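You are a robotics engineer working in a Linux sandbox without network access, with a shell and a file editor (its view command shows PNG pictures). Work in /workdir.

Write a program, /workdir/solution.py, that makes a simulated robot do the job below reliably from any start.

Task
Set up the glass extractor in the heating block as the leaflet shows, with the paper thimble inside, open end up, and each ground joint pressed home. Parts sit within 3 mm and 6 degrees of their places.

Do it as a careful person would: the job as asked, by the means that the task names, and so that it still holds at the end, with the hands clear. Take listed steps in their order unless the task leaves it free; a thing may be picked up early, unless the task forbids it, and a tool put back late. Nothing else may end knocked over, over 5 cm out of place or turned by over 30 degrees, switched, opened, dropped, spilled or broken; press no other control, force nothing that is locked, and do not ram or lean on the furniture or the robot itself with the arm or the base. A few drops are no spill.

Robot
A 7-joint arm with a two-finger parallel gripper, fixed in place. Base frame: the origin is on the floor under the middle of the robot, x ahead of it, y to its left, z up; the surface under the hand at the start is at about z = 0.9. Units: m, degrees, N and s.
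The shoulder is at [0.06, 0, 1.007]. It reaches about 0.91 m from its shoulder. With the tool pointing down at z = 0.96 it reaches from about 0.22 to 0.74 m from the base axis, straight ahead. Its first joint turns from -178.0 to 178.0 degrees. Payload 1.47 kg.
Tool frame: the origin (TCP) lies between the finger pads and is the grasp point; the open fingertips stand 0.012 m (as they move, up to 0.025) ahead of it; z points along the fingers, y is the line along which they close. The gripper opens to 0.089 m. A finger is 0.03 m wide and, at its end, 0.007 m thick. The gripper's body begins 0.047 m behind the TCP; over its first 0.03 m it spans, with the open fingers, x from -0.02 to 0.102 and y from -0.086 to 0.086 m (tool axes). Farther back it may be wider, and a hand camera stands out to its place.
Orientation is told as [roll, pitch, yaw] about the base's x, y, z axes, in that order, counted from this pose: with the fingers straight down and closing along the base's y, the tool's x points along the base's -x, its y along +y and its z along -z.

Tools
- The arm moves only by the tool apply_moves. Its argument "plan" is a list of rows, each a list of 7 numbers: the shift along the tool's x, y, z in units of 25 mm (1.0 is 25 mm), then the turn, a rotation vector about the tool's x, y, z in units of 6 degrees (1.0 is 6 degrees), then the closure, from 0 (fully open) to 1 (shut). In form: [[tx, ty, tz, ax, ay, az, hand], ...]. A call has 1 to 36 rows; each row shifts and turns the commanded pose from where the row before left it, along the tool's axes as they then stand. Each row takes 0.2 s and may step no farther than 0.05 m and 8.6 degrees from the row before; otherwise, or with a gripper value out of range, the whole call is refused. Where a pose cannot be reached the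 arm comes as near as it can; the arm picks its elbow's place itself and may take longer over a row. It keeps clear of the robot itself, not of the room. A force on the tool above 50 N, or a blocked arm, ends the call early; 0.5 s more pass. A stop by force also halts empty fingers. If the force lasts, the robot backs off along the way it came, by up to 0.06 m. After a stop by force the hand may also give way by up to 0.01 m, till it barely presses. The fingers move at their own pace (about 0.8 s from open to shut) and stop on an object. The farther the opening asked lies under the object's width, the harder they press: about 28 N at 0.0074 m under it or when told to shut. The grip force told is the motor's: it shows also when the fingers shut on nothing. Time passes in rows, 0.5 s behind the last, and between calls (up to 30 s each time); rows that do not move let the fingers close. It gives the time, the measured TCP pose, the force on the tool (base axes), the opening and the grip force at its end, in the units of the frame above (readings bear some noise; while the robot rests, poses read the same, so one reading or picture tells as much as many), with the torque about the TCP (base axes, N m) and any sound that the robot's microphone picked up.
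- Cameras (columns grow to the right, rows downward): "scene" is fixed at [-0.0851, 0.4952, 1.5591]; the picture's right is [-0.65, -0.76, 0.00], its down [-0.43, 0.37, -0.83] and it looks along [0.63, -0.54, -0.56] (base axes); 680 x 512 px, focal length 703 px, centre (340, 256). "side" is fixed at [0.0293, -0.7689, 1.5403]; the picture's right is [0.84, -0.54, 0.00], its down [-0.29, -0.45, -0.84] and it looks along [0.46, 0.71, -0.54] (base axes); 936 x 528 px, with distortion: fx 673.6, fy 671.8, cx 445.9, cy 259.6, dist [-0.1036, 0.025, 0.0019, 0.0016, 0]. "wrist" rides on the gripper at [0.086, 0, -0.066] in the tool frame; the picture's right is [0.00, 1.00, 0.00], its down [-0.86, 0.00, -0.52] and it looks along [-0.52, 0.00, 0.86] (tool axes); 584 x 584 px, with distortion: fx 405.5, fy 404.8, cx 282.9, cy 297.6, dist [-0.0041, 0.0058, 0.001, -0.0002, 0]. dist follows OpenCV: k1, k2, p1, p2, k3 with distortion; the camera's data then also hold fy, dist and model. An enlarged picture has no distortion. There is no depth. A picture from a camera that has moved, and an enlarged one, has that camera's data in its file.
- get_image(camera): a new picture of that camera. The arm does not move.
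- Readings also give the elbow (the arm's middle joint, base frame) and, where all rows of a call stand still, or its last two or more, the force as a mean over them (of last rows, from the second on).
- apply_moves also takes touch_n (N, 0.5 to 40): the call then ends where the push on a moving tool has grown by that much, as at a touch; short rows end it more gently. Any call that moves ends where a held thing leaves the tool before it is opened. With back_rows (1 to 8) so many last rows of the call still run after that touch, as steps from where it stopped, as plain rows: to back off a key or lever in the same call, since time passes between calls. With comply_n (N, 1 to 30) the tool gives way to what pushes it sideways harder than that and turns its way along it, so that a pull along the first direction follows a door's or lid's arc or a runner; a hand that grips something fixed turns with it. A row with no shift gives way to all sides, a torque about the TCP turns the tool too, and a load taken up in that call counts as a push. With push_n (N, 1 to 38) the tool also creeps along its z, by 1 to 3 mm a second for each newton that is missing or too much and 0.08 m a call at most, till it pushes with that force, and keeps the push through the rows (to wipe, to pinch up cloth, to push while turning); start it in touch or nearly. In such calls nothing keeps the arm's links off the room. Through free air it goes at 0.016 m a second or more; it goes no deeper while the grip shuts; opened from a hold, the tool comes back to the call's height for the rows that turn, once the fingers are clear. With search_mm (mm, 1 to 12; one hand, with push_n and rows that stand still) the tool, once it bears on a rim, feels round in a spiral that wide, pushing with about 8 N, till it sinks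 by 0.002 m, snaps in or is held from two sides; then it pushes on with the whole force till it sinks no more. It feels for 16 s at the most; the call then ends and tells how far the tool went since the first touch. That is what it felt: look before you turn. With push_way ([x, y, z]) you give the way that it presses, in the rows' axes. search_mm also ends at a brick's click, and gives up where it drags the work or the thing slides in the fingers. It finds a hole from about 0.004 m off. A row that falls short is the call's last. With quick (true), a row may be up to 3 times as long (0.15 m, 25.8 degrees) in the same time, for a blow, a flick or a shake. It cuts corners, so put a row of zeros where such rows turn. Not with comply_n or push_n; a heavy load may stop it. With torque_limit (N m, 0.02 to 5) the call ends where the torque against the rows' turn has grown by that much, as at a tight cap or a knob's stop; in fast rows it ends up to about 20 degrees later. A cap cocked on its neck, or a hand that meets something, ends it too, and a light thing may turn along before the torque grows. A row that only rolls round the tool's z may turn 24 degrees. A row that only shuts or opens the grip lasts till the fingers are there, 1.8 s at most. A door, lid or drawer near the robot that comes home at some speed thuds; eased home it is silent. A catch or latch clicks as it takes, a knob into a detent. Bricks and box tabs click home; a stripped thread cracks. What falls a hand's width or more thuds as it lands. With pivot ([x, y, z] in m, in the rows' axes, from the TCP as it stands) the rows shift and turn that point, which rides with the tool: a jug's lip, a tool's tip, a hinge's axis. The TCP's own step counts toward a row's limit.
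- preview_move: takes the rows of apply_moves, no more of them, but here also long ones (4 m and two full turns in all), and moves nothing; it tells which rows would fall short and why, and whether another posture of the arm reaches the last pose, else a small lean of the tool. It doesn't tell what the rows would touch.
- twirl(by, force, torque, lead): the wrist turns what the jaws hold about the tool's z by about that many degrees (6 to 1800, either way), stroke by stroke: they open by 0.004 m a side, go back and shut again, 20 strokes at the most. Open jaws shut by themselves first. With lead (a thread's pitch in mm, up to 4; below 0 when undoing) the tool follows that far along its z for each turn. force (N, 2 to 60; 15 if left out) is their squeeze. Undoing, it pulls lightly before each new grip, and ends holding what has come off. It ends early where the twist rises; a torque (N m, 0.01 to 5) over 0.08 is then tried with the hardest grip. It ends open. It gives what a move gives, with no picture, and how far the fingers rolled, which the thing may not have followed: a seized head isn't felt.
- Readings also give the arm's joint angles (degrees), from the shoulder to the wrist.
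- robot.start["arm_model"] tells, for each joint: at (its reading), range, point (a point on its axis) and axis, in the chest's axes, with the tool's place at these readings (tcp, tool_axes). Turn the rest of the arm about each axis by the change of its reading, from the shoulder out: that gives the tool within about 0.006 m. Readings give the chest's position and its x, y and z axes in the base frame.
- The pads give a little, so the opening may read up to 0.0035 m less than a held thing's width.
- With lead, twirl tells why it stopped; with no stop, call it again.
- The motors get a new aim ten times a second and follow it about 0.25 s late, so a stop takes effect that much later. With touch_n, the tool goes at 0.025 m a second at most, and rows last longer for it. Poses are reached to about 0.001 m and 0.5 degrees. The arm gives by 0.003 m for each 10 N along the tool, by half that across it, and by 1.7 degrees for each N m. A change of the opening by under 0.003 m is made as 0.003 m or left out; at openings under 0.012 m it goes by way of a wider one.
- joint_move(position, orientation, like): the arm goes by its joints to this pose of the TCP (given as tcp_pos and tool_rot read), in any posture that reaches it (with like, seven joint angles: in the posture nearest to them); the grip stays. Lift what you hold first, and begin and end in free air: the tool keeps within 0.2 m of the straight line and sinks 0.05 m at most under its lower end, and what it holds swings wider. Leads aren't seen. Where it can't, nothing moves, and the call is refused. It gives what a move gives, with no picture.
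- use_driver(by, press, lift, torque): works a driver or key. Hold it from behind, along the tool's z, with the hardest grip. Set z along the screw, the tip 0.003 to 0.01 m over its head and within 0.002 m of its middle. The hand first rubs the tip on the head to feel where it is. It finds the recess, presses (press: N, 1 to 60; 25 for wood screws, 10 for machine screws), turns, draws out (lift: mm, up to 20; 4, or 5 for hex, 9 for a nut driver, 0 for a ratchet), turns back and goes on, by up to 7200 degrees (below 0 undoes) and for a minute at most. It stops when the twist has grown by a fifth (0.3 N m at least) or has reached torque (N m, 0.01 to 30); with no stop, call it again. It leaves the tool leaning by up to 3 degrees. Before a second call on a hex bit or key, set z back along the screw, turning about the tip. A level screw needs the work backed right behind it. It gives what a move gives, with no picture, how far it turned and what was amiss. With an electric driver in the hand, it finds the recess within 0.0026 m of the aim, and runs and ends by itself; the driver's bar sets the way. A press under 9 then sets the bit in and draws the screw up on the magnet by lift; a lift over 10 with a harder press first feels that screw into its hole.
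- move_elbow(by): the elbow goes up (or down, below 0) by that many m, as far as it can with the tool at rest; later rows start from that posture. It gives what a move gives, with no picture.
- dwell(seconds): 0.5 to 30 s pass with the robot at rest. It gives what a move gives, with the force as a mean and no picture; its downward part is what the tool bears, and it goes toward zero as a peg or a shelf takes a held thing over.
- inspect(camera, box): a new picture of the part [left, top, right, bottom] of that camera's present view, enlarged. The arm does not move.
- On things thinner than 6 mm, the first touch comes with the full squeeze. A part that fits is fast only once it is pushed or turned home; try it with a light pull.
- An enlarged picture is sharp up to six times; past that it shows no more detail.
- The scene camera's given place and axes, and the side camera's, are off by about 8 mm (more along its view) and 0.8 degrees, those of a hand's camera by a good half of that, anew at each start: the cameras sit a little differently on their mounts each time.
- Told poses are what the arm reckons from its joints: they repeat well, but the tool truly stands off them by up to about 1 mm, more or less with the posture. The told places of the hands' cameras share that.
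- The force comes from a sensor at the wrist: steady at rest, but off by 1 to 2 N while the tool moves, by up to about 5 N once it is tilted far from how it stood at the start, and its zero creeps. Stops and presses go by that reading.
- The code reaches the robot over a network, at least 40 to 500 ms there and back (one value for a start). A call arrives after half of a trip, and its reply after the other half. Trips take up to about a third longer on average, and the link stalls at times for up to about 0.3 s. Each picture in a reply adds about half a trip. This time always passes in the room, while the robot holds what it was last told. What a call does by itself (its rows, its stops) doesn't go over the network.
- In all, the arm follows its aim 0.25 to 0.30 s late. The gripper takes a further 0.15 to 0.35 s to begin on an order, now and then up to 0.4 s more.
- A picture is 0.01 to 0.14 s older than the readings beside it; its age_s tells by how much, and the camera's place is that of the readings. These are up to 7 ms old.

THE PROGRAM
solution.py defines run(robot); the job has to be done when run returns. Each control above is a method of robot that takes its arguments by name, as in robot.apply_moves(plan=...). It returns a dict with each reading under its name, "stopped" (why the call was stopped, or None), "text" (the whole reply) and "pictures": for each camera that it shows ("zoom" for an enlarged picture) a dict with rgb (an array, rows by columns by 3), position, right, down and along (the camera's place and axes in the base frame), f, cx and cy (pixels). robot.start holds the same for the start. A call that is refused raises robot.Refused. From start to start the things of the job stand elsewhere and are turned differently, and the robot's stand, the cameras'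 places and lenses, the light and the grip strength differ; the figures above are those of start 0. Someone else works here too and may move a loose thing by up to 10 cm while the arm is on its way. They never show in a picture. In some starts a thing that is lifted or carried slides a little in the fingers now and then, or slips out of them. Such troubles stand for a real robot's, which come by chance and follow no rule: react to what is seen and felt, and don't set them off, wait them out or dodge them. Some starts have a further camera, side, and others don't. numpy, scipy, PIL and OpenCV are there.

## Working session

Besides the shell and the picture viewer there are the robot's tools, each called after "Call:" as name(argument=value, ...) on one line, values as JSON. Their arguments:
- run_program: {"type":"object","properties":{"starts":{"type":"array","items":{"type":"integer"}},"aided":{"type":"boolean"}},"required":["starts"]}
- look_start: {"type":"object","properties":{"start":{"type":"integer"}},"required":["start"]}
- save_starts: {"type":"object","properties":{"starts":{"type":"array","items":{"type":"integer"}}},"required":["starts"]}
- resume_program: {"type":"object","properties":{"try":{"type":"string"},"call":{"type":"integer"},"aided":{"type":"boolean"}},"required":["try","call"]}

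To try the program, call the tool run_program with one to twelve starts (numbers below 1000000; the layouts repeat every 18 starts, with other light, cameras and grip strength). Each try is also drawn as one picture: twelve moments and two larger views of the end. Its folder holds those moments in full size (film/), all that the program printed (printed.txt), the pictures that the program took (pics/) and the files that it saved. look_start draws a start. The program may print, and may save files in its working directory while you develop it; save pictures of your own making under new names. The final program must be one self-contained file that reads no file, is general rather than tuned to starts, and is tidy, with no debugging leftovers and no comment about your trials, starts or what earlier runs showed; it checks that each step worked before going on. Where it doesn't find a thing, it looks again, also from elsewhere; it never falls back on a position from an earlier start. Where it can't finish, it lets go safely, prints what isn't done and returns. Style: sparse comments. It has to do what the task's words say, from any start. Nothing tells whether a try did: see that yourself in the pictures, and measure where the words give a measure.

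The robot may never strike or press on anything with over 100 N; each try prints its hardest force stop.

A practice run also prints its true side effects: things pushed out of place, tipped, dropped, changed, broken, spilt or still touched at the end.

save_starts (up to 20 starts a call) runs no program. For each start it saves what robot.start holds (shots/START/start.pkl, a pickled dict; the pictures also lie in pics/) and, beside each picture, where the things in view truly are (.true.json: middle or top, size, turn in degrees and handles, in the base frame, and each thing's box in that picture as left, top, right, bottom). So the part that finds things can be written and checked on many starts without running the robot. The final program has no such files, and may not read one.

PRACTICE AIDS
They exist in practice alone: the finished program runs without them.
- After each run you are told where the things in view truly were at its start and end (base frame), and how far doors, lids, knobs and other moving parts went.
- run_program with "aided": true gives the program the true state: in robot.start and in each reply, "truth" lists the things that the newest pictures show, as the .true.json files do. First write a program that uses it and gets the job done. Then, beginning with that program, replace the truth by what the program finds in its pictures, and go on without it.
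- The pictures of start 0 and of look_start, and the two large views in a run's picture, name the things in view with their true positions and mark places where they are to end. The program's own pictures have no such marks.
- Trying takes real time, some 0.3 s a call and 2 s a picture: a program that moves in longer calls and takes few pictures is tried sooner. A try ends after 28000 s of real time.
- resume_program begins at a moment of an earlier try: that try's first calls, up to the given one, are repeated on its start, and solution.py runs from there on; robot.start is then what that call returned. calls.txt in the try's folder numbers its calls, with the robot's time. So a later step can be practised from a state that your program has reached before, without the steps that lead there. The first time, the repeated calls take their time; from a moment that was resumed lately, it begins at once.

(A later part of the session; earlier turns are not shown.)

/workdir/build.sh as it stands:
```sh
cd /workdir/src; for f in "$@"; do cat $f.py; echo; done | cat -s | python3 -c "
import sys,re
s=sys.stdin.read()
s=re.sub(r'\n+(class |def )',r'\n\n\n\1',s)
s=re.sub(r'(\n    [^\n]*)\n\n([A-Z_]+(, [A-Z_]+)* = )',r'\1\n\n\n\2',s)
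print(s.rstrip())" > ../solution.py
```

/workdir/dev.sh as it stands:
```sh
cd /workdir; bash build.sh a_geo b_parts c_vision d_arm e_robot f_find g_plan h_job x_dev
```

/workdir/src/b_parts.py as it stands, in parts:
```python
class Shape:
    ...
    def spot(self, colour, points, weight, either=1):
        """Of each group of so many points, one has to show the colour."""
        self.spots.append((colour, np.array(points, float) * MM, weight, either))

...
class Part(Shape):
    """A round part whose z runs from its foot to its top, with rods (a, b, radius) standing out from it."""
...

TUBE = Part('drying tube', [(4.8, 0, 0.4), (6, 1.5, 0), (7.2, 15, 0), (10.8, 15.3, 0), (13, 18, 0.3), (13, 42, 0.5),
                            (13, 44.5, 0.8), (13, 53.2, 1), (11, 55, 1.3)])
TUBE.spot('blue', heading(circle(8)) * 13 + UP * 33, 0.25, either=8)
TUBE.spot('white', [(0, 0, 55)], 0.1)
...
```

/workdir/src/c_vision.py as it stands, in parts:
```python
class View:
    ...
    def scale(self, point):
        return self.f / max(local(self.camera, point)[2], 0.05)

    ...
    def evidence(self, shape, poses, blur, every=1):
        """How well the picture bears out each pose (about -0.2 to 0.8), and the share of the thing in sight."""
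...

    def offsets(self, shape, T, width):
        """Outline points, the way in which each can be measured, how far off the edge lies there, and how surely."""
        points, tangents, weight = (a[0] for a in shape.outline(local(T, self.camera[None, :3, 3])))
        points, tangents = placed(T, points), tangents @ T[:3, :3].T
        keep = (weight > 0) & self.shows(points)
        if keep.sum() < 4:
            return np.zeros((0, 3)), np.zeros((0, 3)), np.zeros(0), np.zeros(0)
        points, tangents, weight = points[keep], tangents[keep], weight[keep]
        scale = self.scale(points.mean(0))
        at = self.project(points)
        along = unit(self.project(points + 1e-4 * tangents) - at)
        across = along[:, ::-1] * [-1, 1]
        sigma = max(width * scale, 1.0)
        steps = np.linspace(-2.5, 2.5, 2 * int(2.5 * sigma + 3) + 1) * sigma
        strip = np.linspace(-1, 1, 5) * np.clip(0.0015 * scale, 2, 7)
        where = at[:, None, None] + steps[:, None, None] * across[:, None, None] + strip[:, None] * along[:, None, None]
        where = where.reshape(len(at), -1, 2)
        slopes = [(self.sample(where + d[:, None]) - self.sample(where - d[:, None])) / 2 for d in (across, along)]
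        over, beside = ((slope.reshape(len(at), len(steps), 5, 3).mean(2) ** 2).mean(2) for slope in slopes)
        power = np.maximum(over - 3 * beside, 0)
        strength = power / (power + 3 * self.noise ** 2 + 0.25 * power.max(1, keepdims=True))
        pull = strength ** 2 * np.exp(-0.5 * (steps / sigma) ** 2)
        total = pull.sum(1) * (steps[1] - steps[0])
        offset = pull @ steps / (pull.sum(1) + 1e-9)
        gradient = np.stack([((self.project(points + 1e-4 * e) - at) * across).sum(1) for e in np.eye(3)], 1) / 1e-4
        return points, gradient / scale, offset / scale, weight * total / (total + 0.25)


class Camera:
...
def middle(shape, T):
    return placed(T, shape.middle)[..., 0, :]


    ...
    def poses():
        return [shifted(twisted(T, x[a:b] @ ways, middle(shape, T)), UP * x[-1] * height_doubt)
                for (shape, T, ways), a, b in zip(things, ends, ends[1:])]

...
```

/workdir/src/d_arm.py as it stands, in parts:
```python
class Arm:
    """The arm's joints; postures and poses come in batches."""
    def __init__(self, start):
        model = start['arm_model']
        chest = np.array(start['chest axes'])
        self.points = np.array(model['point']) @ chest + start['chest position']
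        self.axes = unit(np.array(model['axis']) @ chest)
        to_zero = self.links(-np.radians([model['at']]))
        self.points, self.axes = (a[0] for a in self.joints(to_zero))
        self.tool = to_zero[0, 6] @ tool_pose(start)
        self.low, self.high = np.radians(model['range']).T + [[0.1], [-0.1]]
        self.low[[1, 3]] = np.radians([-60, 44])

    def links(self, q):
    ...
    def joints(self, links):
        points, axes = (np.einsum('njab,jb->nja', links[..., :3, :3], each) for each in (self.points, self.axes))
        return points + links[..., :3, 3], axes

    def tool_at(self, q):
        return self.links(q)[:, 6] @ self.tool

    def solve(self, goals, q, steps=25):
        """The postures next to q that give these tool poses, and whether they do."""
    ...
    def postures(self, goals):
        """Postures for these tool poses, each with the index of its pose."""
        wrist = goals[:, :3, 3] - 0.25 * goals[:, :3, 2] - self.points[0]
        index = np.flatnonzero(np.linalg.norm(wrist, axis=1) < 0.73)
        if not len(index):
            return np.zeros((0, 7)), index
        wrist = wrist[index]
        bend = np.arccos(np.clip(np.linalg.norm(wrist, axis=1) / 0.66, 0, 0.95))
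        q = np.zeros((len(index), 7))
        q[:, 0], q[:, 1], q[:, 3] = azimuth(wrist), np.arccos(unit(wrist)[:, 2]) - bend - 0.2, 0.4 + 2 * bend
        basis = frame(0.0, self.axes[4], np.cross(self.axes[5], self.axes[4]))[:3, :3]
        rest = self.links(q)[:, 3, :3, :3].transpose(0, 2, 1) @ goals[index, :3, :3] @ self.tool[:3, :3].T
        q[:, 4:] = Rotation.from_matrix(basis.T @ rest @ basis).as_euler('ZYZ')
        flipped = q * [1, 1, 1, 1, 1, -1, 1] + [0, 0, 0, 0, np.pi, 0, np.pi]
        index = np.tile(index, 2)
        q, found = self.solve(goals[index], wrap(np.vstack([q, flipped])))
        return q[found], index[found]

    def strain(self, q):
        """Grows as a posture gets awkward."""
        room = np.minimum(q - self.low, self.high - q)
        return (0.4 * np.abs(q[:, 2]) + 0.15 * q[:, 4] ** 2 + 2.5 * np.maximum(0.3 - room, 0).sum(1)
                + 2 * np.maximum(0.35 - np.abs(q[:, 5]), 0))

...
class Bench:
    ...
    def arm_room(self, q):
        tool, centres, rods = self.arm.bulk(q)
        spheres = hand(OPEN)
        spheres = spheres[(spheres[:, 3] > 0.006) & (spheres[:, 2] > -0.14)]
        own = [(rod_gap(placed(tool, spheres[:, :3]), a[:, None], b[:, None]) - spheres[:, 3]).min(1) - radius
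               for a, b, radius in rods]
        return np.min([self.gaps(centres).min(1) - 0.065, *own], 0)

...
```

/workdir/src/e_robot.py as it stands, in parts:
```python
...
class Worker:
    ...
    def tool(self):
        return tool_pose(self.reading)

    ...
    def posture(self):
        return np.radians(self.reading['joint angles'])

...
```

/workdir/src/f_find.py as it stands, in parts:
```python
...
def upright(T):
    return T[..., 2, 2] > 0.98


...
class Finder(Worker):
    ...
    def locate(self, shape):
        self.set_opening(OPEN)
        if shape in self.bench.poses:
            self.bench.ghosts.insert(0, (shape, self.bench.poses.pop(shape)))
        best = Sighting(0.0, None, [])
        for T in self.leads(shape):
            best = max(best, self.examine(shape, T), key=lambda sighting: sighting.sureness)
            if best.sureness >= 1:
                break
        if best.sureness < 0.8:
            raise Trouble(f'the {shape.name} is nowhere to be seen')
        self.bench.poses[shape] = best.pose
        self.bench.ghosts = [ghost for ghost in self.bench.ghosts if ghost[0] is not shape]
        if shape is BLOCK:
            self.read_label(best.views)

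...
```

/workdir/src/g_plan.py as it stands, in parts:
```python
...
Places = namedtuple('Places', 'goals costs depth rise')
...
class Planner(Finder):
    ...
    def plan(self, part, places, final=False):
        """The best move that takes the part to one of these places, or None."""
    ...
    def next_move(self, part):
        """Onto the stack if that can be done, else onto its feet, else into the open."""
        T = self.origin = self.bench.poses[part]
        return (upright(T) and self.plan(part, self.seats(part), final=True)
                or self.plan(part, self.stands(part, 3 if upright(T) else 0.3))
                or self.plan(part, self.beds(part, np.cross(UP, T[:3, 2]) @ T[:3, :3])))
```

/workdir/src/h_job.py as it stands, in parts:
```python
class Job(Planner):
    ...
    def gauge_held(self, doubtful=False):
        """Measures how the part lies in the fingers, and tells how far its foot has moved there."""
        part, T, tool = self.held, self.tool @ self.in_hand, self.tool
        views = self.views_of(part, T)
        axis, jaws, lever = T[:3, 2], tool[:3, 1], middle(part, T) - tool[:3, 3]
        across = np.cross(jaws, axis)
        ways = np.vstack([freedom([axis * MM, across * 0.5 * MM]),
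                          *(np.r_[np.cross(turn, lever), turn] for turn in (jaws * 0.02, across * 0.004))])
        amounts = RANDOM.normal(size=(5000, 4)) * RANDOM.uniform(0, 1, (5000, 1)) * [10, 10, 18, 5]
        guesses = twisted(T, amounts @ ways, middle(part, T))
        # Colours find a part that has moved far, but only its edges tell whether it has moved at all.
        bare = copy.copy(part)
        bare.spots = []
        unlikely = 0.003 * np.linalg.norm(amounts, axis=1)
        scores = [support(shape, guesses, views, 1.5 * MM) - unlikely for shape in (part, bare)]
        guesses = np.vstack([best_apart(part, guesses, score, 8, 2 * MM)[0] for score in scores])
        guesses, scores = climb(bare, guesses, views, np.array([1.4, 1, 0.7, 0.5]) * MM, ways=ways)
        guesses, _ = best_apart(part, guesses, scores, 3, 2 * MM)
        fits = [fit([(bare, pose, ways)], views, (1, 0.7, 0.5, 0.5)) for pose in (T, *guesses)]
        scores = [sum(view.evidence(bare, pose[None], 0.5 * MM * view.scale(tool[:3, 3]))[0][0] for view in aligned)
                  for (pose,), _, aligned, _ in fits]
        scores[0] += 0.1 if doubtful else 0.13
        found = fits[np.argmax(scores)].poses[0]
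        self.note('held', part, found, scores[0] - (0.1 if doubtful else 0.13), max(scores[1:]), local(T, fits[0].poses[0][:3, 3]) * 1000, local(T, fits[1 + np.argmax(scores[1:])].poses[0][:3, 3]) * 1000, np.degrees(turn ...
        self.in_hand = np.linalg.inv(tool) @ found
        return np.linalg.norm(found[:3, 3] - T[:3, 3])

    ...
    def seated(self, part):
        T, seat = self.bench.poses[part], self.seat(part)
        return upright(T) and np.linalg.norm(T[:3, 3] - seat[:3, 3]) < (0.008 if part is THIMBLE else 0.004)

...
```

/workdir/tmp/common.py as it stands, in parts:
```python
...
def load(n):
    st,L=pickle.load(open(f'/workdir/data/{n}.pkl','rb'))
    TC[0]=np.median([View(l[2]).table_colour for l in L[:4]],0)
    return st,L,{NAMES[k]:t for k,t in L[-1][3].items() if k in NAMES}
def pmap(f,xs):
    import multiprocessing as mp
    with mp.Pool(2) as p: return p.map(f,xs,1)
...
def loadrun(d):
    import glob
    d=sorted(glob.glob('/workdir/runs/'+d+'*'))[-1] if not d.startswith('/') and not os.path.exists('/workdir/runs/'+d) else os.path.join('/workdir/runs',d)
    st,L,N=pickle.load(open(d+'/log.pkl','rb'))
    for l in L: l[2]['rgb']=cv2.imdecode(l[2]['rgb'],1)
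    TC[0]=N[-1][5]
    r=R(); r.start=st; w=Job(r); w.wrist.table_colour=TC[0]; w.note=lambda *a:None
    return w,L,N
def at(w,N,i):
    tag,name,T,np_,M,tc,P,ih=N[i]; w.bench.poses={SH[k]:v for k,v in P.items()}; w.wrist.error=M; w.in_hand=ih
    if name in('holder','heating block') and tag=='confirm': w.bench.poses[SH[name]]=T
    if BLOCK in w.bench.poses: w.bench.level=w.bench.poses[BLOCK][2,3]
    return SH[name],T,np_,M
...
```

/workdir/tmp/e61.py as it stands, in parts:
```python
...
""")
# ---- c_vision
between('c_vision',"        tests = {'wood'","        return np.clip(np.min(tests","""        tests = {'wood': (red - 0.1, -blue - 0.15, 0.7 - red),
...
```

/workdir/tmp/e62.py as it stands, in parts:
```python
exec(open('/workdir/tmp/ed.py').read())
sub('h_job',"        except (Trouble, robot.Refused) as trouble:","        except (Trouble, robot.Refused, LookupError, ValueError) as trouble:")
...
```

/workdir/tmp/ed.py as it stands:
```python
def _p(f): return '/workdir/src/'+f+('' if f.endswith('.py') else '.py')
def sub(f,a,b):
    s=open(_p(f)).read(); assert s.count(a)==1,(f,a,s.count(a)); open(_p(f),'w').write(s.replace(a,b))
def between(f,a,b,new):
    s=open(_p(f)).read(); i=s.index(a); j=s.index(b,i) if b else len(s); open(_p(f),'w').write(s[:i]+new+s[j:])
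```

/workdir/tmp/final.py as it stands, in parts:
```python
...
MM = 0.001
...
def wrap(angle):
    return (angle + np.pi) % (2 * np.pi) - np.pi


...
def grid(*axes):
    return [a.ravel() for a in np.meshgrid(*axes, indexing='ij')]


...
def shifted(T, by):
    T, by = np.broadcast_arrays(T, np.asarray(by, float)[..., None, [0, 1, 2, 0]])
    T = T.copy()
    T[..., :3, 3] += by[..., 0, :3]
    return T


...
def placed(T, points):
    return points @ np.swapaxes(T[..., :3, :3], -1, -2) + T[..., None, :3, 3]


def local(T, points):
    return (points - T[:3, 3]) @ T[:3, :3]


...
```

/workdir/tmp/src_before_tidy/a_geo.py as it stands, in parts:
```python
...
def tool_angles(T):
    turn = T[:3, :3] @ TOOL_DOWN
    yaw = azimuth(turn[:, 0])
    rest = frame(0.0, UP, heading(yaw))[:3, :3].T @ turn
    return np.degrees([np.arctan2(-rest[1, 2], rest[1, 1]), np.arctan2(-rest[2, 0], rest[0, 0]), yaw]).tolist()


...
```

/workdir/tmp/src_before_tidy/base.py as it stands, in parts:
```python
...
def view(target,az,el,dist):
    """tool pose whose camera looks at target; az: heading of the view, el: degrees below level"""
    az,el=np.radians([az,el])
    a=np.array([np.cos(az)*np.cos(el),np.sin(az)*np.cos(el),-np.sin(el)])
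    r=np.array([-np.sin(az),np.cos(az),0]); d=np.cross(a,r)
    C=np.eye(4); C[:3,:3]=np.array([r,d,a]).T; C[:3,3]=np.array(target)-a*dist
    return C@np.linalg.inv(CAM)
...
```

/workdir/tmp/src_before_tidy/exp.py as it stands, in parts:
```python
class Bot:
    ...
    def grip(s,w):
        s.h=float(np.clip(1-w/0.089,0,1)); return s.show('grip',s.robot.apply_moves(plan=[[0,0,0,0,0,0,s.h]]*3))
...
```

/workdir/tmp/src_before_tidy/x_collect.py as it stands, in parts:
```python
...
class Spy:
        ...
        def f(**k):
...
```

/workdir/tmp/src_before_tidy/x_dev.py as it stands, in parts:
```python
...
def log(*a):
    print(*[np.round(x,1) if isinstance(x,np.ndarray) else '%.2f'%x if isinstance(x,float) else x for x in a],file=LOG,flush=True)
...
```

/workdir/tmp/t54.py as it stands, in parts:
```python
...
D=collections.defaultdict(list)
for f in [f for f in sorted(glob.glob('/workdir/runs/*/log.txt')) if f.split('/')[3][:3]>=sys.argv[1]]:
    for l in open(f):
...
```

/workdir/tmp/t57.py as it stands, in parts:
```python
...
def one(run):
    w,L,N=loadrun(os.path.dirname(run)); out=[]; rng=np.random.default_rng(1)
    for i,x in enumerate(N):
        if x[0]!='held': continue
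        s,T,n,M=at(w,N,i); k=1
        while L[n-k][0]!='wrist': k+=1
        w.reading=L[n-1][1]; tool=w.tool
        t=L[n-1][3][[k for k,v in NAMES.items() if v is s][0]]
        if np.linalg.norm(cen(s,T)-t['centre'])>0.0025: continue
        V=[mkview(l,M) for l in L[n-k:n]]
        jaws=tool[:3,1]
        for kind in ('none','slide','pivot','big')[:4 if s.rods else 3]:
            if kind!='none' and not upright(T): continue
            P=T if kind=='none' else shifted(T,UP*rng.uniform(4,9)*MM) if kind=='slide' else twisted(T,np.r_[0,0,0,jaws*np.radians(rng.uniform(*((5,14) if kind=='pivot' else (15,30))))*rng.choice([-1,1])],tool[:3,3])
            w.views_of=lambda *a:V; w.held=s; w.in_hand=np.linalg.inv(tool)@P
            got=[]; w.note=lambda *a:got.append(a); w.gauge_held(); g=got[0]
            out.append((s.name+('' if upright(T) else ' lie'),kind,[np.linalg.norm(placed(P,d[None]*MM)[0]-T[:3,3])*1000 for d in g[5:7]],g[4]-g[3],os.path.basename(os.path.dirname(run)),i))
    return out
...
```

```bash
cd /workdir; sed -i "s/        if np.linalg.norm(cen(s,T)-t\['centre'\])>0.0025: continue/        if np.linalg.norm(cen(s,T)-t['centre'])>0.0025:\n            if s is not TUBE: continue\n            T=frame(t['centre']-s.middle[0],UP,T[:3,0]); T=shifted(T,-tool[:3,1]*local(tool,T[:3,3])[1])/; s/02\[45\]\*/02[56]*/" tmp/t57.py; time python3 tmp/t57.py; cat > tmp/e63.py <<'EOF'
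exec(open('/workdir/tmp/ed.py').read())
between('b_parts',"TUBE = Part(","TUBE.spot('blue'","""TUBE = Part('drying tube', [(4.8, 0, 0.4), (6, 1.5, 0), (7.2, 15, 0), (10.6, 15.3, 0), (12.8, 17.7, 0.3),
                            (12.8, 42, 0.5), (12.8, 44.3, 0.8), (12.8, 53, 1), (11, 55, 1.3)])
""")
between('h_job',"        scores = [sum(view.evidence(bare","        scores[0] +=","""        scores = [sum(view.best_evidence(bare, pose) for view in aligned) for (pose,), _, aligned, _ in fits]
""")
sub('c_vision',"    def offsets(self","""    def best_evidence(self, shape, T):
        \"\"\"The evidence for a pose, granted that the camera may be off by a little.\"\"\"
        shifts = np.c_[(*grid(*[np.linspace(-MM, MM, 9)] * 2),)] @ self.camera[:3, :2].T
        return self.evidence(shape, shifted(T, shifts), 0.5 * MM * self.scale(middle(shape, T)))[0].max()

    def offsets(self""")
EOF
python3 tmp/e63.py; python3 tmp/t57.py
```

```text
condenser n 132 bad 3 [0.01 0.02 0.13] good 93 of 99 [0.13 0.29 0.41 0.62] [('pivot', [15.0, 3.0], 0.15, '5_start24', 52), ('big', [35.0, 4.0], 0.23, '5_start24', 52), ('big', [58.0, 3.0], 0.7, '5_start25', 49), ('none', [0.0, 4.0], 0.13, '6_start31', 57), ('slide', [5.0, 5.0], 0.47, '6_start31', 57), ('pivot', [13.0, 4.0], 0.45, '6_start31', 57), ('big', [57.0, 5.0], 0.79, '6_start31', 57)]
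condenser lie n 20 bad 1 [0.06] good 0 of 0 [0. 0. 0. 0.] []
drying tube n 54 bad 5 [0.09 0.1  0.12 0.14] good 27 of 36 [0.09 0.11 0.14 0.19] [('none', [0.0, 6.0], 0.08, '5_start25', 58), ('slide', [6.0, 6.0], 0.15, '5_start25', 58), ('pivot', [9.0, 6.0], 0.18, '5_start25', 58), ('none', [1.0, 6.0], 0.14, '6_start29', 68), ('slide', [6.0, 6.0], 0.26, '6_start29', 68), ('pivot', [6.0, 6.0], 0.2, '6_start29', 68), ('none', [1.0, 6.0], 0.09, '6_start29', 69)]
extractor body n 128 bad 2 [0.09 0.22] good 90 of 96 [0.19 0.32 0.42 0.62] [('pivot', [15.0, 3.0], 0.27, '5_start23', 25), ('big', [47.0, 3.0], 0.53, '6_start29', 26), ('none', [0.0, 12.0], 0.09, '6_start33', 38), ('slide', [9.0, 11.0], 0.22, '6_start33', 38), ('pivot', [17.0, 12.0], 0.09, '6_start33', 38), ('big', [43.0, 12.0], 0.2, '6_start33', 38), ('slide', [9.0, 3.0], 0.47, '6_start34', 25)]
extractor body lie n 22 bad 1 [0.03] good 0 of 0 [0. 0. 0. 0.] []
flask n 51 bad 0 [] good 34 of 34 [0.23 0.42 0.48 0.64] []
thimble n 45 bad 0 [] good 29 of 30 [0.18 0.21 0.35 0.4 ] [('pivot', [10.0, 3.0], 0.37, '5_start27', 39)]
condenser n 132 bad 2 [-0.01  0.11] good 92 of 99 [0.11 0.24 0.36 0.58] [('slide', [8.0, 5.0], 0.19, '5_start24', 52), ('big', [35.0, 3.0], 0.22, '5_start24', 52), ('slide', [5.0, 3.0], 0.11, '5_start25', 49), ('big', [58.0, 4.0], 0.68, '5_start25', 49), ('none', [0.0, 5.0], 0.11, '6_start31', 57), ('slide', [5.0, 5.0], 0.42, '6_start31', 57), ('pivot', [13.0, 5.0], 0.44, '6_start31', 57)]
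condenser lie n 20 bad 1 [0.05] good 0 of 0 [0. 0. 0. 0.] []
drying tube n 54 bad 4 [0.06 0.09 0.09 0.11] good 28 of 36 [0.09 0.1  0.12 0.16] [('slide', [6.0, 6.0], 0.16, '5_start25', 58), ('pivot', [9.0, 6.0], 0.17, '5_start25', 58), ('none', [1.0, 6.0], 0.11, '6_start29', 68), ('slide', [6.0, 6.0], 0.25, '6_start29', 68), ('pivot', [6.0, 7.0], 0.18, '6_start29', 68), ('none', [0.0, 6.0], 0.09, '6_start29', 69), ('slide', [8.0, 6.0], 0.27, '6_start29', 69)]
extractor body n 128 bad 2 [0.05 0.2 ] good 92 of 96 [0.16 0.28 0.39 0.57] [('slide', [9.0, 12.0], 0.2, '6_start33', 38), ('big', [43.0, 11.0], 0.19, '6_start33', 38), ('big', [43.0, 4.0], 0.51, '6_start34', 25)]
extractor body lie n 22 bad 1 [0.01] good 0 of 0 [0. 0. 0. 0.] []
flask n 51 bad 0 [] good 34 of 34 [0.22 0.37 0.41 0.61] []
thimble n 45 bad 0 [] good 30 of 30 [0.17 0.2  0.33 0.36] []
real	3m42.572s
user	6m43.120s
sys	0m15.128s
```

```bash
cd /workdir; grep -H -E "like off|REFUSED" runs/02[0-6]*/log.txt | sed 's/runs\///; s/\/log.txt//; s/  */ /g' | cut -c1-260; grep -c joint_move runs/026*/calls.txt; ls runs/026_start35; sed -n '/^59 /,/^61 /p' runs/026_start35/log.txt | cut -c1-150
```

```text
020_start0: #142 jm like off 1 [-24. 17. 0. 63. -0. 100. -22.] [-23.6, 16.8, 0.1, 63.7, 0.1, 99.1, -22.0] the held thing left the tool; the commanded pose is now the measured one stopped: the held thing left the tool; the commanded pose is now the measured one
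020_start0: #495 jm like off 26 [ 41. 1. 0. 105. 4. 70. -50.] [15.4, 1.6, 26.1, 105.4, 3.5, 69.8, -49.7] None
020_start0: REFUSED joint_move it found no way there; nothing moved
020_start0: REFUSED joint_move it found no way there; nothing moved
020_start0: REFUSED joint_move it found no way there; nothing moved
020_start0: REFUSED joint_move it found no way there; nothing moved
020_start0: REFUSED joint_move it found no way there; nothing moved
020_start2: #61 jm like off 25 [-24. 1. 8. 76. -0. 104. 156.] [-47.6, 2.0, 32.9, 75.9, -1.2, 104.5, 157.0] None
020_start6: REFUSED joint_move it found no way there; nothing moved
021_start0: #247 jm like off 5 [-31. 20. -1. 44. 0. 109. 35.] [-29.5, 18.9, -3.5, 49.3, 1.4, 105.1, 34.8] the held thing left the tool; the commanded pose is now the measured one heard: thud stopped: the held thing left the tool; the commanded pose is now the 
021_start0: #586 jm like off 1 [ 25. -13. -0. 86. 3. 103. -35.] [23.3, -12.5, 0.9, 85.4, 3.3, 103.0, -35.0] None heard: pop, pop
021_start3: #396 jm like off 1 [-71. -18. 0. 105. -0. 62. 0.] [-70.1, -17.9, -0.8, 104.3, -0.1, 62.6, 0.5] None heard: pop, pop
021_start3: #514 jm like off 30 [-65. 23. -0. 72. 1. 69. -5.] [-35.2, 17.6, -5.1, 57.5, -28.5, 98.6, 24.7] the force on the tool passed its limit at 53 N (the readings are from after the stop); the commanded pose is now the measured one heard: snap stops so fa
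021_start3: #561 jm like off 53 [-68. 25. -0. 79. 12. 63. -42.] [-72.5, 40.7, 3.6, 26.0, 12.0, 103.2, -34.4] the force on the tool passed its limit at 86 N (the readings are from after the stop); the commanded pose is now the measured one stops so far: 2, the 
021_start3: #562 jm like off 37 [-79. 30. 2. 59. 31. 101. -79.] [-77.4, 42.1, 7.0, 22.5, 16.5, 115.1, -44.7] the force on the tool passed its limit at 78 N (the readings are from after the stop); the commanded pose is now the measured one stops so far: 3, the 
022_start8: REFUSED joint_move it found no way there; nothing moved
023_start14: #448 jm like off 27 [ 35. 1. 0. 69. -7. 110. -87.] [8.9, 1.7, 27.3, 69.0, -7.9, 110.0, -86.6] None
023_start17: #333 jm like off 103 [ 9. -7. -2. 126. -24. -31. 20.] [-94.2, -39.7, 68.5, 115.7, -48.6, -56.1, 81.6] None
024_start11: #38 jm like off 30 [ 25. -1. 0. 108. 5. 74. -96.] [-5.2, -1.2, 30.2, 107.4, 5.8, 74.2, -96.6] None
024_start11: #40 jm like off 30 [ 25. -1. 0. 108. 5. 74. -96.] [-5.2, -1.1, 30.2, 107.4, 5.8, 74.2, -96.5] None
024_start11: #41 jm like off 30 [ 25. -0. 0. 106. 4. 77. -126.] [-4.4, 0.0, 29.7, 105.8, 4.3, 77.1, -125.8] None
024_start11: #43 jm like off 30 [ 25. -0. 0. 106. 4. 77. -126.] [-4.4, 0.0, 29.7, 105.8, 4.3, 77.1, -125.7] None
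024_start12: #280 jm like off 80 [ 4. -31. -1. 153. -6. -32. 4.] [84.6, -49.6, -41.1, 144.9, 51.1, -56.3, -75.8] None
024_start15: REFUSED joint_move it found no way there; nothing moved [-16.0, -1.7, 8.6, 123.0, 25.1, 5.9, -83.7] [ -5. -4. 2. 142. 40. -39. -26.] [0.6691, -0.0999, 1.0972] [0.587, -0.171, 1.101]
025_start20: #206 jm like off 3 [ 8. 40. -41. 44. -5. 92. -102.] [6.9, 38.9, -38.7, 44.5, -7.2, 91.7, -101.6] the held thing left the tool; the commanded pose is now the measured one heard: thud stopped: the held thing left the tool; the commanded pose is now 
026_start28: #479 jm like off 119 [ 4. -33. 3. 148. 11. -26. -8.] [-33.5, -42.4, 33.7, 131.0, 129.8, 11.2, -108.3] None
026_start30: REFUSED joint_move it found no way there; nothing moved [-26.7, -21.2, -4.8, 148.9, -31.4, 5.5, -53.3] [-36. -11. -5. 150. -46. -25. 31.] [0.4919, -0.2303, 1.0317] [0.512, -0.235, 1.027]
026_start33: #61 jm like off 27 [-28. 0. 8. 78. -0. 104. 156.] [-54.6, 0.4, 35.3, 77.7, -0.1, 103.7, 156.5] None
026_start35: #340 jm like off 101 [ 8. -6. -2. 125. -27. -32. 23.] [-93.4, -36.1, 69.8, 115.6, -49.2, -54.6, 78.4] None
runs/026_start28/calls.txt:230
runs/026_start29/calls.txt:148
runs/026_start30/calls.txt:144
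runs/026_start31/calls.txt:142
runs/026_start32/calls.txt:150
runs/026_start33/calls.txt:187
runs/026_start34/calls.txt:122
runs/026_start35/calls.txt:162
calls.txt
film
film.png
log.pkl
log.txt
pics
printed.txt
solution.py
59 t597 p123 confirm condenser e[ 1.3  0.4 -1.8] dyaw -0.1 tilt 0.0/0 0.74
60 t597 p123 move condenser  a90^ s118 w22 c1.7 to [0.647 0.152 1.075]
   #340 jm like off 101 [  8.  -6.  -2. 125. -27. -32.  23.] [-93.4, -36.1, 69.8, 115.6, -49.2, -54.6, 78.4] None
61 t621 p124 hover condenser e[ 1.3  0.4 -1.8] dyaw -0.1 tilt 0.0/0 0.30
```

```bash
cd /workdir; cat > tmp/e64.py <<'EOF'
exec(open('/workdir/tmp/ed.py').read())
sub('h_job',"""        scores[0] += 0.1 if""","""        gripped = local(T, tool[None, :3, 3])
        scores -= 12 * np.abs((placed(np.array([each.poses[0] for each in fits]), gripped)[:, 0] - tool[:3, 3]) @ across)
        scores[0] += 0.1 if""")
sub('f_find',"best.sureness < 0.8","best.sureness < 0.7")
EOF
python3 tmp/e64.py; cat > tmp/t62.py <<'EOF'
exec(open('tmp/common.py').read())
import glob
w,L,N=loadrun('026_start35'); w.bench.poses={}
print(np.array(w.robot.start['arm_model']['range']).T)
for q in ([9,-7,-2,126,-24,-31,20],[4,-31,-1,153,-6,-32,4],[4,-33,3,148,11,-26,-8],[8,-6,-2,125,-27,-32,23],[-36,-11,-5,150,-46,-25,31],[-5,-4,2,142,40,-39,-26]):
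    q=np.radians([q]); T=w.arm.tool_at(q)[0]; P,A=w.arm.joints(w.arm.links(q))
    print(np.degrees(q[0]),T[:3,3],'z',T[:3,2],'x',T[:3,0],'room %.3f'%w.bench.arm_room(q)[0],'elbow',P[0,3],'wrist',P[0,4],P[0,5],P[0,6])
Q=[]
for run in sorted(glob.glob('/workdir/runs/02[3-6]*/log.pkl')):
    Q+=[l[1]['joint angles'] for l in pickle.load(open(run,'rb'))[1] if l[0]=='wrist']
Q=np.array(Q); print(len(Q),(Q[:,5]<0).sum()); 
for q in Q[(Q[:,5]<10)&(np.abs(Q[:,6])<70)][::2]: print(q.round())
EOF
python3 tmp/t62.py
```

```text
[[-175. -116. -175.   -3. -175.  -95. -175.]
 [ 175.  118.  175.  181.  175.  178.  175.]]
[  9.  -7.  -2. 126. -24. -31.  20.] [0.64 0.15 1.28] z [ 0.94  0.33 -0.  ] x [0.   0.01 1.  ] room 0.036 elbow [0.08 0.   1.3 ] wrist [0.41 0.04 1.21] [0.41 0.04 1.21] [0.49 0.1  1.28]
[  4. -31.  -1. 153.  -6. -32.   4.] [0.53 0.04 1.24] z [ 0.99  0.11 -0.  ] x [0.   0.01 1.  ] room 0.035 elbow [-0.05 -0.01  1.29] wrist [0.29 0.01 1.17] [0.29 0.01 1.17] [0.38 0.03 1.24]
[  4. -33.   3. 148.  11. -26.  -8.] [0.53 0.03 1.28] z [1.   0.03 0.01] x [-0.01 -0.01  1.  ] room 0.035 elbow [-0.06 -0.01  1.28] wrist [0.29 0.03 1.21] [0.29 0.03 1.21] [0.38 0.02 1.28]
[  8.  -6.  -2. 125. -27. -32.  23.] [0.64 0.15 1.28] z [0.94 0.34 0.  ] x [-0.  0.  1.] room 0.037 elbow [0.08 0.   1.3 ] wrist [0.42 0.04 1.21] [0.42 0.04 1.21] [0.5  0.1  1.28]
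[-36. -11.  -5. 150. -46. -25.  31.] [ 0.52 -0.23  1.03] z [ 0.82 -0.3  -0.49] x [ 0.46 -0.15  0.87] room 0.039 elbow [ 0.05 -0.    1.3 ] wrist [ 0.27 -0.18  1.1 ] [ 0.27 -0.18  1.1 ] [ 0.39 -0.19  1.11]
[ -5.  -4.   2. 142.  40. -39. -26.] [ 0.59 -0.17  1.1 ] z [ 0.86 -0.45 -0.25] x [ 0.22 -0.12  0.97] room 0.037 elbow [ 0.09 -0.    1.3 ] wrist [ 0.38 -0.02  1.1 ] [ 0.38 -0.02  1.1 ] [ 0.46 -0.1   1.14]
2786 15
[  8.  -4.   0. 130. -18. -37.  15.]
[  4. -31.  -1. 154.  -6. -32.   4.]
[-13.  -1.   9. 144.  36. -41. -22.]
[-29.  -7.   5. 147.  30. -21. -21.]
[ -8. -13.   4. 162.  37. -42. -19.]
[-13.  -3.  -8. 143. -25. -22.  17.]
[  4. -30.   2. 153.   9. -33.  -6.]
[  6.  -4.   1. 129. -22. -37.  18.]
```

```bash
cd /workdir; cat > tmp/test_jm.py <<'EOF'
import pickle
def run(robot):
    st=pickle.load(open('/workdir/runs/026_start35/log.pkl','rb'))[0] if 'arm_model' not in robot.start else robot.start
    arm=Arm(st)
    q0=np.array(robot.start['joint angles']); print('from',q0,robot.start['tcp_pos'])
    def go(q,like=True):
        T=arm.tool_at(np.radians([q]))[0]
        try:
            r=robot.joint_move(position=T[:3,3].tolist(),orientation=tool_angles(T),**({'like':list(map(float,q))} if like else {}))
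            print(np.round(q),'->',np.round(r['joint angles']),r['stopped']); return np.array(r['joint angles'])
        except robot.Refused as e: print(np.round(q),'refused',e)
    B=np.array([8,-6,-2,125,-27,-32,23.])
    for t in (0.33,0.66,1,0.66,0.33,0,0.5,1,0.5,0,0.8,0,0.9,0,1):
        go(q0+t*(B-q0))
EOF
cat src/a_geo.py src/b_parts.py src/d_arm.py tmp/test_jm.py > solution.py
```

```text
(no output)
```

Call:
resume_program(try="026_start35", call=339, aided=true)

```text
start 35: the program ran to its end; ended at 657 s after 15 calls; force stops 3, the hardest at 52 N; side effects: sox block is still touched; picture: runs/027_start35/film.png
truly, at the start (base frame, m): heating block middle [0.646, 0.152, 0.923], turned -145.0 degrees; extraction flask middle [0.459, -0.092, 0.942], turned -151.0 degrees; paper thimble middle [0.606, 0.28, 0.93], turned 29.0 degrees; extractor body middle [0.512, 0.255, 0.918], turned 66.0 degrees; coil condenser middle [0.693, 0.027, 0.916], turned -49.0 degrees; drying tube middle [0.587, -0.208, 0.948], turned -95.0 degrees; glassware holder middle [0.595, -0.128, 0.918], turned -95.0 degrees
truly, at the end (base frame, m): heating block middle [0.632, 0.175, 0.923], turned -164.0 degrees; extraction flask middle [0.632, 0.174, 0.956], turned -139.0 degrees; paper thimble middle [0.661, 0.29, 0.918], turned -14.0 degrees; extractor body middle [0.668, 0.334, 0.918], turned 168.0 degrees; coil condenser middle [0.755, 0.321, 0.923], turned 151.0 degrees; drying tube middle [0.571, -0.276, 0.948], turned -91.0 degrees; leaflet middle [0.838, 0.11, 1.033], turned -95.0 degrees; glassware holder middle [0.577, -0.197, 0.918], turned -93.0 degrees
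from [10.2  2.7 -5.2 99.1 -9.8 10.4 -2.2] [0.7313, 0.0651, 1.2805]
[  9.  -0.  -4. 108. -15.  -4.   6.] -> [ 71.  56. -96. 106.  53.  72. 122.] None
[  9.  -3.  -3. 116. -21. -18.  14.] -> [  40.   59.  -83.   73. -115.  -77.  -59.] None
[  8.  -6.  -2. 125. -27. -32.  23.] -> [ 84.  42. -86. 117.  62.  50. 116.] None
[  9.  -3.  -3. 116. -21. -18.  14.] -> [  40.   58.  -82.   72. -117.  -76.  -58.] None
[  9.  -0.  -4. 108. -15.  -4.   6.] -> [ 71.  56. -96. 106.  53.  72. 122.] None
[ 10.   3.  -5.  99. -10.  10.  -2.] -> [  66.   60. -100.  101.   48.   82.  120.] None
[  9.  -2.  -4. 112. -18. -11.  10.] -> [ 73.  58. -96. 108.  59.  70. 120.] None
[  8.  -6.  -2. 125. -27. -32.  23.] -> [ 84.  42. -86. 118.  62.  50. 116.] None
[  9.  -2.  -4. 112. -18. -11.  10.] -> [ 74.  51. -92. 109.  54.  65. 122.] None
[ 10.   3.  -5.  99. -10.  10.  -2.] -> [  66.   60. -100.  101.   48.   83.  120.] None
[  8.  -4.  -3. 120. -24. -24.  18.] -> [  61.   55.  -84.  100. -131.  -33.  -96.] the force on the tool passed its limit at 52 N (the readings are from after the stop); the commanded pose is now the measured one
[ 10.   3.  -5.  99. -10.  10.  -2.] -> [  59.   62.  -91.  103. -112.  -33.  -66.] the force on the tool passed its limit at 51 N (the readings are from after the stop); the commanded pose is now the measured one
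[  8.  -5.  -2. 122. -25. -28.  20.] -> [  46.   54.  -79.   81. -114.  -70.  -64.] None
[ 10.   3.  -5.  99. -10.  10.  -2.] -> [  52.   58.  -84.   88. -111.  -61.  -42.] the force on the tool passed its limit at 50 N (the readings are from after the stop); the commanded pose is now the measured one
[  8.  -6.  -2. 125. -27. -32.  23.] -> [ 84.  42. -86. 117.  62.  50. 116.] None
```

```bash
cd /workdir; bash dev.sh; cat > tmp/t63.py <<'EOF'
exec(open('tmp/common.py').read())
import glob
w,L,N=loadrun('026_start35')
def sv(q):
    q=np.radians(np.atleast_2d(q)); links=w.arm.links(q); P,A=w.arm.joints(links); now=links[:,6]@w.arm.tool
    J=np.concatenate([np.cross(A,now[:,None,:3,3]-P),0.3*A],2)
    return np.linalg.svd(J,compute_uv=False)[:,-1],np.linalg.svd(np.delete(J,2,1),compute_uv=False)[:,-1]
for q in ([9,-7,-2,126,-24,-31,20],[4,-31,-1,153,-6,-32,4],[4,-33,3,148,11,-26,-8],[8,-6,-2,125,-27,-32,23],[-36,-11,-5,150,-46,-25,31],[-5,-4,2,142,40,-39,-26],[9,0,-4,108,-15,-4,6],[9,-3,-3,116,-21,-18,14],[10,3,-5,99,-10,10,-2],[8,-4,0,130,-18,-37,15],[-26.7,-21.2,-4.8,148.9,-31.4,5.5,-53.3],[-16.0,-1.7,8.6,123.0,25.1,5.9,-83.7],[25,-1,0,108,5,74,-96]):
    print(q,['%.3f'%x[0] for x in sv(q)])
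Q=[]
for run in sorted(glob.glob('/workdir/runs/02[3-6]*/log.pkl')):
    Q+=[l[1]['joint angles'] for l in pickle.load(open(run,'rb'))[1] if l[0]=='wrist']
Q=np.unique(np.array(Q),axis=0); a,b=sv(Q); print(np.percentile(a,[0,1,2,5,10,50])*1000,np.percentile(b,[0,1,2,5,10,50])*1000)
for k in np.argsort(a)[:14]: print(Q[k].round(),'%.3f %.3f'%(a[k],b[k]))
print(np.histogram(Q[:,5],np.arange(-100,181,20))[0])
EOF
python3 tmp/t63.py
```

```text
[9, -7, -2, 126, -24, -31, 20] ['0.041', '0.037']
[4, -31, -1, 153, -6, -32, 4] ['0.061', '0.021']
[4, -33, 3, 148, 11, -26, -8] ['0.061', '0.012']
[8, -6, -2, 125, -27, -32, 23] ['0.042', '0.039']
[-36, -11, -5, 150, -46, -25, 31] ['0.031', '0.026']
[-5, -4, 2, 142, 40, -39, -26] ['0.053', '0.052']
[9, 0, -4, 108, -15, -4, 6] ['0.013', '0.013']
[9, -3, -3, 116, -21, -18, 14] ['0.016', '0.014']
[10, 3, -5, 99, -10, 10, -2] ['0.043', '0.043']
[8, -4, 0, 130, -18, -37, 15] ['0.052', '0.050']
[-26.7, -21.2, -4.8, 148.9, -31.4, 5.5, -53.3] ['0.051', '0.033']
[-16.0, -1.7, 8.6, 123.0, 25.1, 5.9, -83.7] ['0.034', '0.034']
[25, -1, 0, 108, 5, 74, -96] ['0.120', '0.120']
[ 25.71  53.77  59.79  64.7   70.21 104.69] [ 21.02  52.89  59.09  63.96  69.21 103.86]
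[-29.  -7.   5. 147.  30. -21. -21.] 0.026 0.021
[-13.  -3.  -8. 143. -25. -22.  17.] 0.026 0.024
[-12.  -3.  -8. 143. -23. -22.  16.] 0.026 0.025
[-19. -10.   6. 149.  47. -25. -33.] 0.030 0.026
[-39. -10.  -4. 149. -50. -25.  35.] 0.030 0.026
[-52.  28.  -2.  47.   2. 111.   7.] 0.043 0.043
[-26.  35.  -1.  48.   1. 104.   3.] 0.043 0.043
[-16.  43.   0.  52.  13.  91.  64.] 0.049 0.049
[-16.  43.  -0.  52.  13.  91.  64.] 0.049 0.049
[-27.  32.   2.  53.  -1.  96. -84.] 0.050 0.050
[-67.  50.  -5.  51. -42.  72.  88.] 0.050 0.050
[ -3.  14.   6.  51.  -2. 122.   2.] 0.051 0.051
[-68.  50.  -3.  52. -44.  72.  89.] 0.052 0.052
[  4.  14.  -4.  52.   1. 122.   1.] 0.052 0.052
[  0   0   6   9   0  10 102 124 915 679 345  30   1   0]
```

```bash
cd /workdir; cat > tmp/t64.py <<'EOF'
# replans every logged move with and without a floor on joint 6
exec(open('tmp/common.py').read())
import glob
def desc(m):
    if not m: return 'NONE'
    return '%s a%d%s w%.0f c%.1f%s j6 %.0f/%.0f'%('final' if m.final else 'stand' if upright(m.goal) else 'bed',round(np.degrees(np.arccos(-m.grip[2,2]))),'^' if m.grip[2,0]>0 else 'v',m.width*1000,m.cost,'' if m.opening-m.width>0.01 else ' tight',*np.degrees([m.over_part[5],m.over_goal[5]]))
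def one(run):
    try: w,L,N=loadrun(os.path.dirname(run))
    except Exception: return []
    out=[]
    for i,x in enumerate(N):
        if x[0]!='move': continue
        s,T,n,M=at(w,N,i); w.reading=L[n-1][1]; r=[]
        if w.seated(s): f=lambda:w.plan(s,Places(T[None],np.zeros(1),0.0,0.05))
        else: f=lambda:w.next_move(s)
        for low in (-89,FLOOR):
            w.arm.low[5]=np.radians(low); m=f(); r.append(m)
            if m and min(m.over_part[5],m.over_goal[5])>np.radians(FLOOR+12): break
        out.append((os.path.basename(os.path.dirname(run)),i,s.name.split()[-1],*map(desc,r)))
    return out
FLOOR=float(sys.argv[1])
A=sum(pmap(one,sorted(glob.glob('/workdir/runs/02[2-6]*/log.pkl'))),[])
print(len(A))
for a in A:
    if len(a)>4: print(*a,sep=' | ')
EOF
time python3 tmp/t64.py 22
```

```text
273
022_start10 | 55 | condenser | stand a60v w38 c4.2 j6 25/126 | stand a75^ w38 c4.7 j6 50/143
022_start7 | 41 | condenser | stand a75^ w22 c6.0 j6 53/-40 | stand a75v w22 c6.4 j6 53/51
022_start8 | 23 | body | stand a75^ w41 c2.6 j6 69/-54 | stand a60^ w41 c2.7 j6 78/81
022_start9 | 45 | condenser | stand a60^ w38 c3.9 j6 108/-22 | stand a75^ w38 c4.1 j6 90/50
023_start17 | 61 | condenser | stand a90^ w22 c1.7 j6 -37/-37 | stand a60v w22 c2.0 j6 89/89
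023_start17 | 65 | tube | final a30^ w26 c1.8 j6 31/74 | final a30^ w26 c1.8 j6 75/79
024_start12 | 42 | condenser | stand a60^ w38 c3.2 j6 27/-25 | stand a75^ w38 c3.3 j6 49/48
024_start12 | 53 | condenser | stand a90^ w22 c1.7 j6 -32/-32 | stand a15^ w22 c1.7 j6 92/92
024_start15 | 31 | body | stand a75^ w41 c5.6 tight j6 33/-43 | stand a90^ w41 c6.1 tight j6 54/92
024_start15 | 71 | condenser | stand a60v w38 c4.5 j6 25/32 | stand a60^ w38 c5.3 j6 28/41
024_start15 | 78 | condenser | stand a60v w38 c4.9 j6 27/64 | stand a60^ w38 c5.9 j6 27/104
024_start16 | 81 | tube | final a30^ w26 c1.7 j6 31/71 | final a15^ w26 c1.7 j6 53/97
024_start18 | 59 | condenser | stand a60^ w38 c4.0 j6 58/-22 | stand a60^ w38 c4.1 j6 58/48
025_start20 | 51 | condenser | stand a60v w38 c3.8 j6 29/51 | stand a60v w38 c4.5 j6 29/51
025_start25 | 41 | condenser | stand a75^ w38 c5.2 j6 36/-51 | stand a75v w22 c6.4 j6 53/52
025_start27 | 44 | condenser | stand a60^ w38 c3.9 j6 107/-22 | stand a75^ w38 c4.2 j6 90/48
026_start28 | 72 | condenser | stand a60v w38 c4.1 j6 25/127 | stand a75^ w38 c4.8 j6 50/87
026_start28 | 83 | condenser | stand a90^ w22 c1.7 j6 -33/-33 | stand a15^ w22 c1.7 j6 92/92
026_start30 | 47 | condenser | stand a60^ w38 c3.8 j6 28/-25 | stand a60^ w38 c4.8 j6 33/43
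026_start33 | 22 | body | stand a75^ w41 c5.4 tight j6 34/-42 | stand a90^ w41 c5.9 tight j6 55/94
026_start35 | 60 | condenser | stand a90^ w22 c1.7 j6 -37/-37 | stand a60v w22 c2.0 j6 90/90
026_start35 | 64 | tube | final a30^ w26 c1.8 j6 31/75 | final a30^ w26 c1.8 j6 79/81
real	3m2.077s
user	5m44.953s
sys	0m5.349s
```

```bash
cd /workdir; cat > tmp/e65.py <<'EOF'
exec(open('/workdir/tmp/ed.py').read())
sub('d_arm',"        self.low[[1, 3]] = np.radians([-60, 44])","""        # A straight elbow or wrist is singular, and near that a joint move may end in quite another posture.
        self.low[[1, 3, 5]] = np.radians([-60, 44, 22])""")
sub('d_arm',"""        flipped = q * [1, 1, 1, 1, 1, -1, 1] + [0, 0, 0, 0, np.pi, 0, np.pi]
        index = np.tile(index, 2)
        q, found = self.solve(goals[index], wrap(np.vstack([q, flipped])))
""","""        q, found = self.solve(goals[index], q)
""")
sub('d_arm',"""        return (0.4 * np.abs(q[:, 2]) + 0.15 * q[:, 4] ** 2 + 2.5 * np.maximum(0.3 - room, 0).sum(1)
                + 2 * np.maximum(0.35 - np.abs(q[:, 5]), 0))""","""        return 0.4 * np.abs(q[:, 2]) + 0.15 * q[:, 4] ** 2 + 2.5 * np.maximum(0.3 - room, 0).sum(1)""")
EOF
cat > tmp/t65.py <<'EOF'
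exec(open('tmp/t64.py').read().split('def one')[0])
def one(run):
    try: w,L,N=loadrun(os.path.dirname(run))
    except Exception: return []
    out=[]; w.arm.low[5]=np.radians(22)
    for i,x in enumerate(N):
        if x[0]!='move': continue
        s,T,n,M=at(w,N,i); w.reading=L[n-1][1]
        m=w.plan(s,Places(T[None],np.zeros(1),0.0,0.05)) if w.seated(s) else w.next_move(s)
        out.append((os.path.basename(os.path.dirname(run)),i,s.name.split()[-1],desc(m),m.cost if m else 99))
    return out
A=sum(pmap(one,sorted(glob.glob('/workdir/runs/02[2-6]*/log.pkl'))),[]); pickle.dump(A,open(sys.argv[1],'wb'))
EOF
time python3 tmp/t65.py tmp/pa.pkl; python3 tmp/e65.py; time python3 tmp/t65.py tmp/pb.pkl; python3 -c "
import pickle,numpy as np
A,B=[pickle.load(open('tmp/p%s.pkl'%k,'rb')) for k in 'ab']
for a,b in zip(A,B):
    if abs(a[4]-b[4])>0.15 or a[4]>6.5: print(*a[:4],'|',b[3])
"
```

```text
022_start10 25 body stand a75^ w41 c7.0 tight j6 58/82 | stand a75^ w41 c7.0 tight j6 58/82
022_start10 32 body stand a75^ w41 c6.6 tight j6 60/93 | stand a75^ w41 c6.6 tight j6 60/93
022_start3 23 body bed a135^ w23 c11.6 tight j6 73/89 | bed a135^ w23 c11.6 tight j6 73/89
022_start8 51 condenser stand a75^ w22 c6.5 j6 84/129 | stand a75^ w22 c6.5 j6 84/129
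023_start14 81 condenser bed a105^ w29 c6.8 j6 68/83 | bed a105^ w29 c6.5 j6 68/83
023_start14 89 condenser stand a75v w22 c6.6 j6 51/85 | stand a75v w22 c6.6 j6 51/85
023_start17 44 condenser bed a90^ w38 c7.7 j6 78/76 | bed a90^ w38 c7.9 j6 78/76
024_start16 57 condenser stand a75^ w22 c8.0 tight j6 96/117 | stand a75^ w22 c8.0 tight j6 96/117
024_start6 41 body bed a105v w23 c7.4 tight j6 105/94 | bed a105v w23 c7.4 tight j6 105/94
025_start21 26 body bed a135^ w23 c11.5 tight j6 73/89 | bed a135^ w23 c11.5 tight j6 73/115
025_start24 24 body bed a150^ w23 c9.2 tight j6 109/114 | bed a150^ w23 c9.3 tight j6 109/114
025_start25 41 condenser stand a75v w22 c6.4 j6 53/52 | stand a75^ w38 c6.1 j6 36/47
026_start28 47 body stand a75^ w41 c6.7 tight j6 58/80 | stand a75^ w41 c6.7 tight j6 58/80
026_start30 47 condenser stand a60^ w38 c4.8 j6 33/43 | stand a75^ w38 c4.6 j6 41/46
026_start32 43 condenser bed a105v w29 c6.6 j6 69/82 | bed a105^ w29 c7.0 j6 62/75
026_start32 49 condenser stand a90v w22 c7.0 j6 67/81 | stand a90v w22 c7.0 j6 67/81
026_start33 29 body bed a105v w41 c7.6 j6 82/93 | bed a105v w41 c7.6 j6 82/94
026_start33 60 condenser stand a75v w22 c6.9 j6 45/49 | stand a75v w22 c6.9 j6 45/49
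026_start35 43 condenser bed a90v w38 c7.9 j6 78/71 | bed a90v w38 c7.9 j6 78/70
real	2m46.111s
user	5m16.840s
sys	0m5.064s

real	2m25.527s
user	4m34.223s
sys	0m4.673s
```

```bash
cd /workdir; bash dev.sh; python3 -c "import solution"
```

```text
(no output)
```

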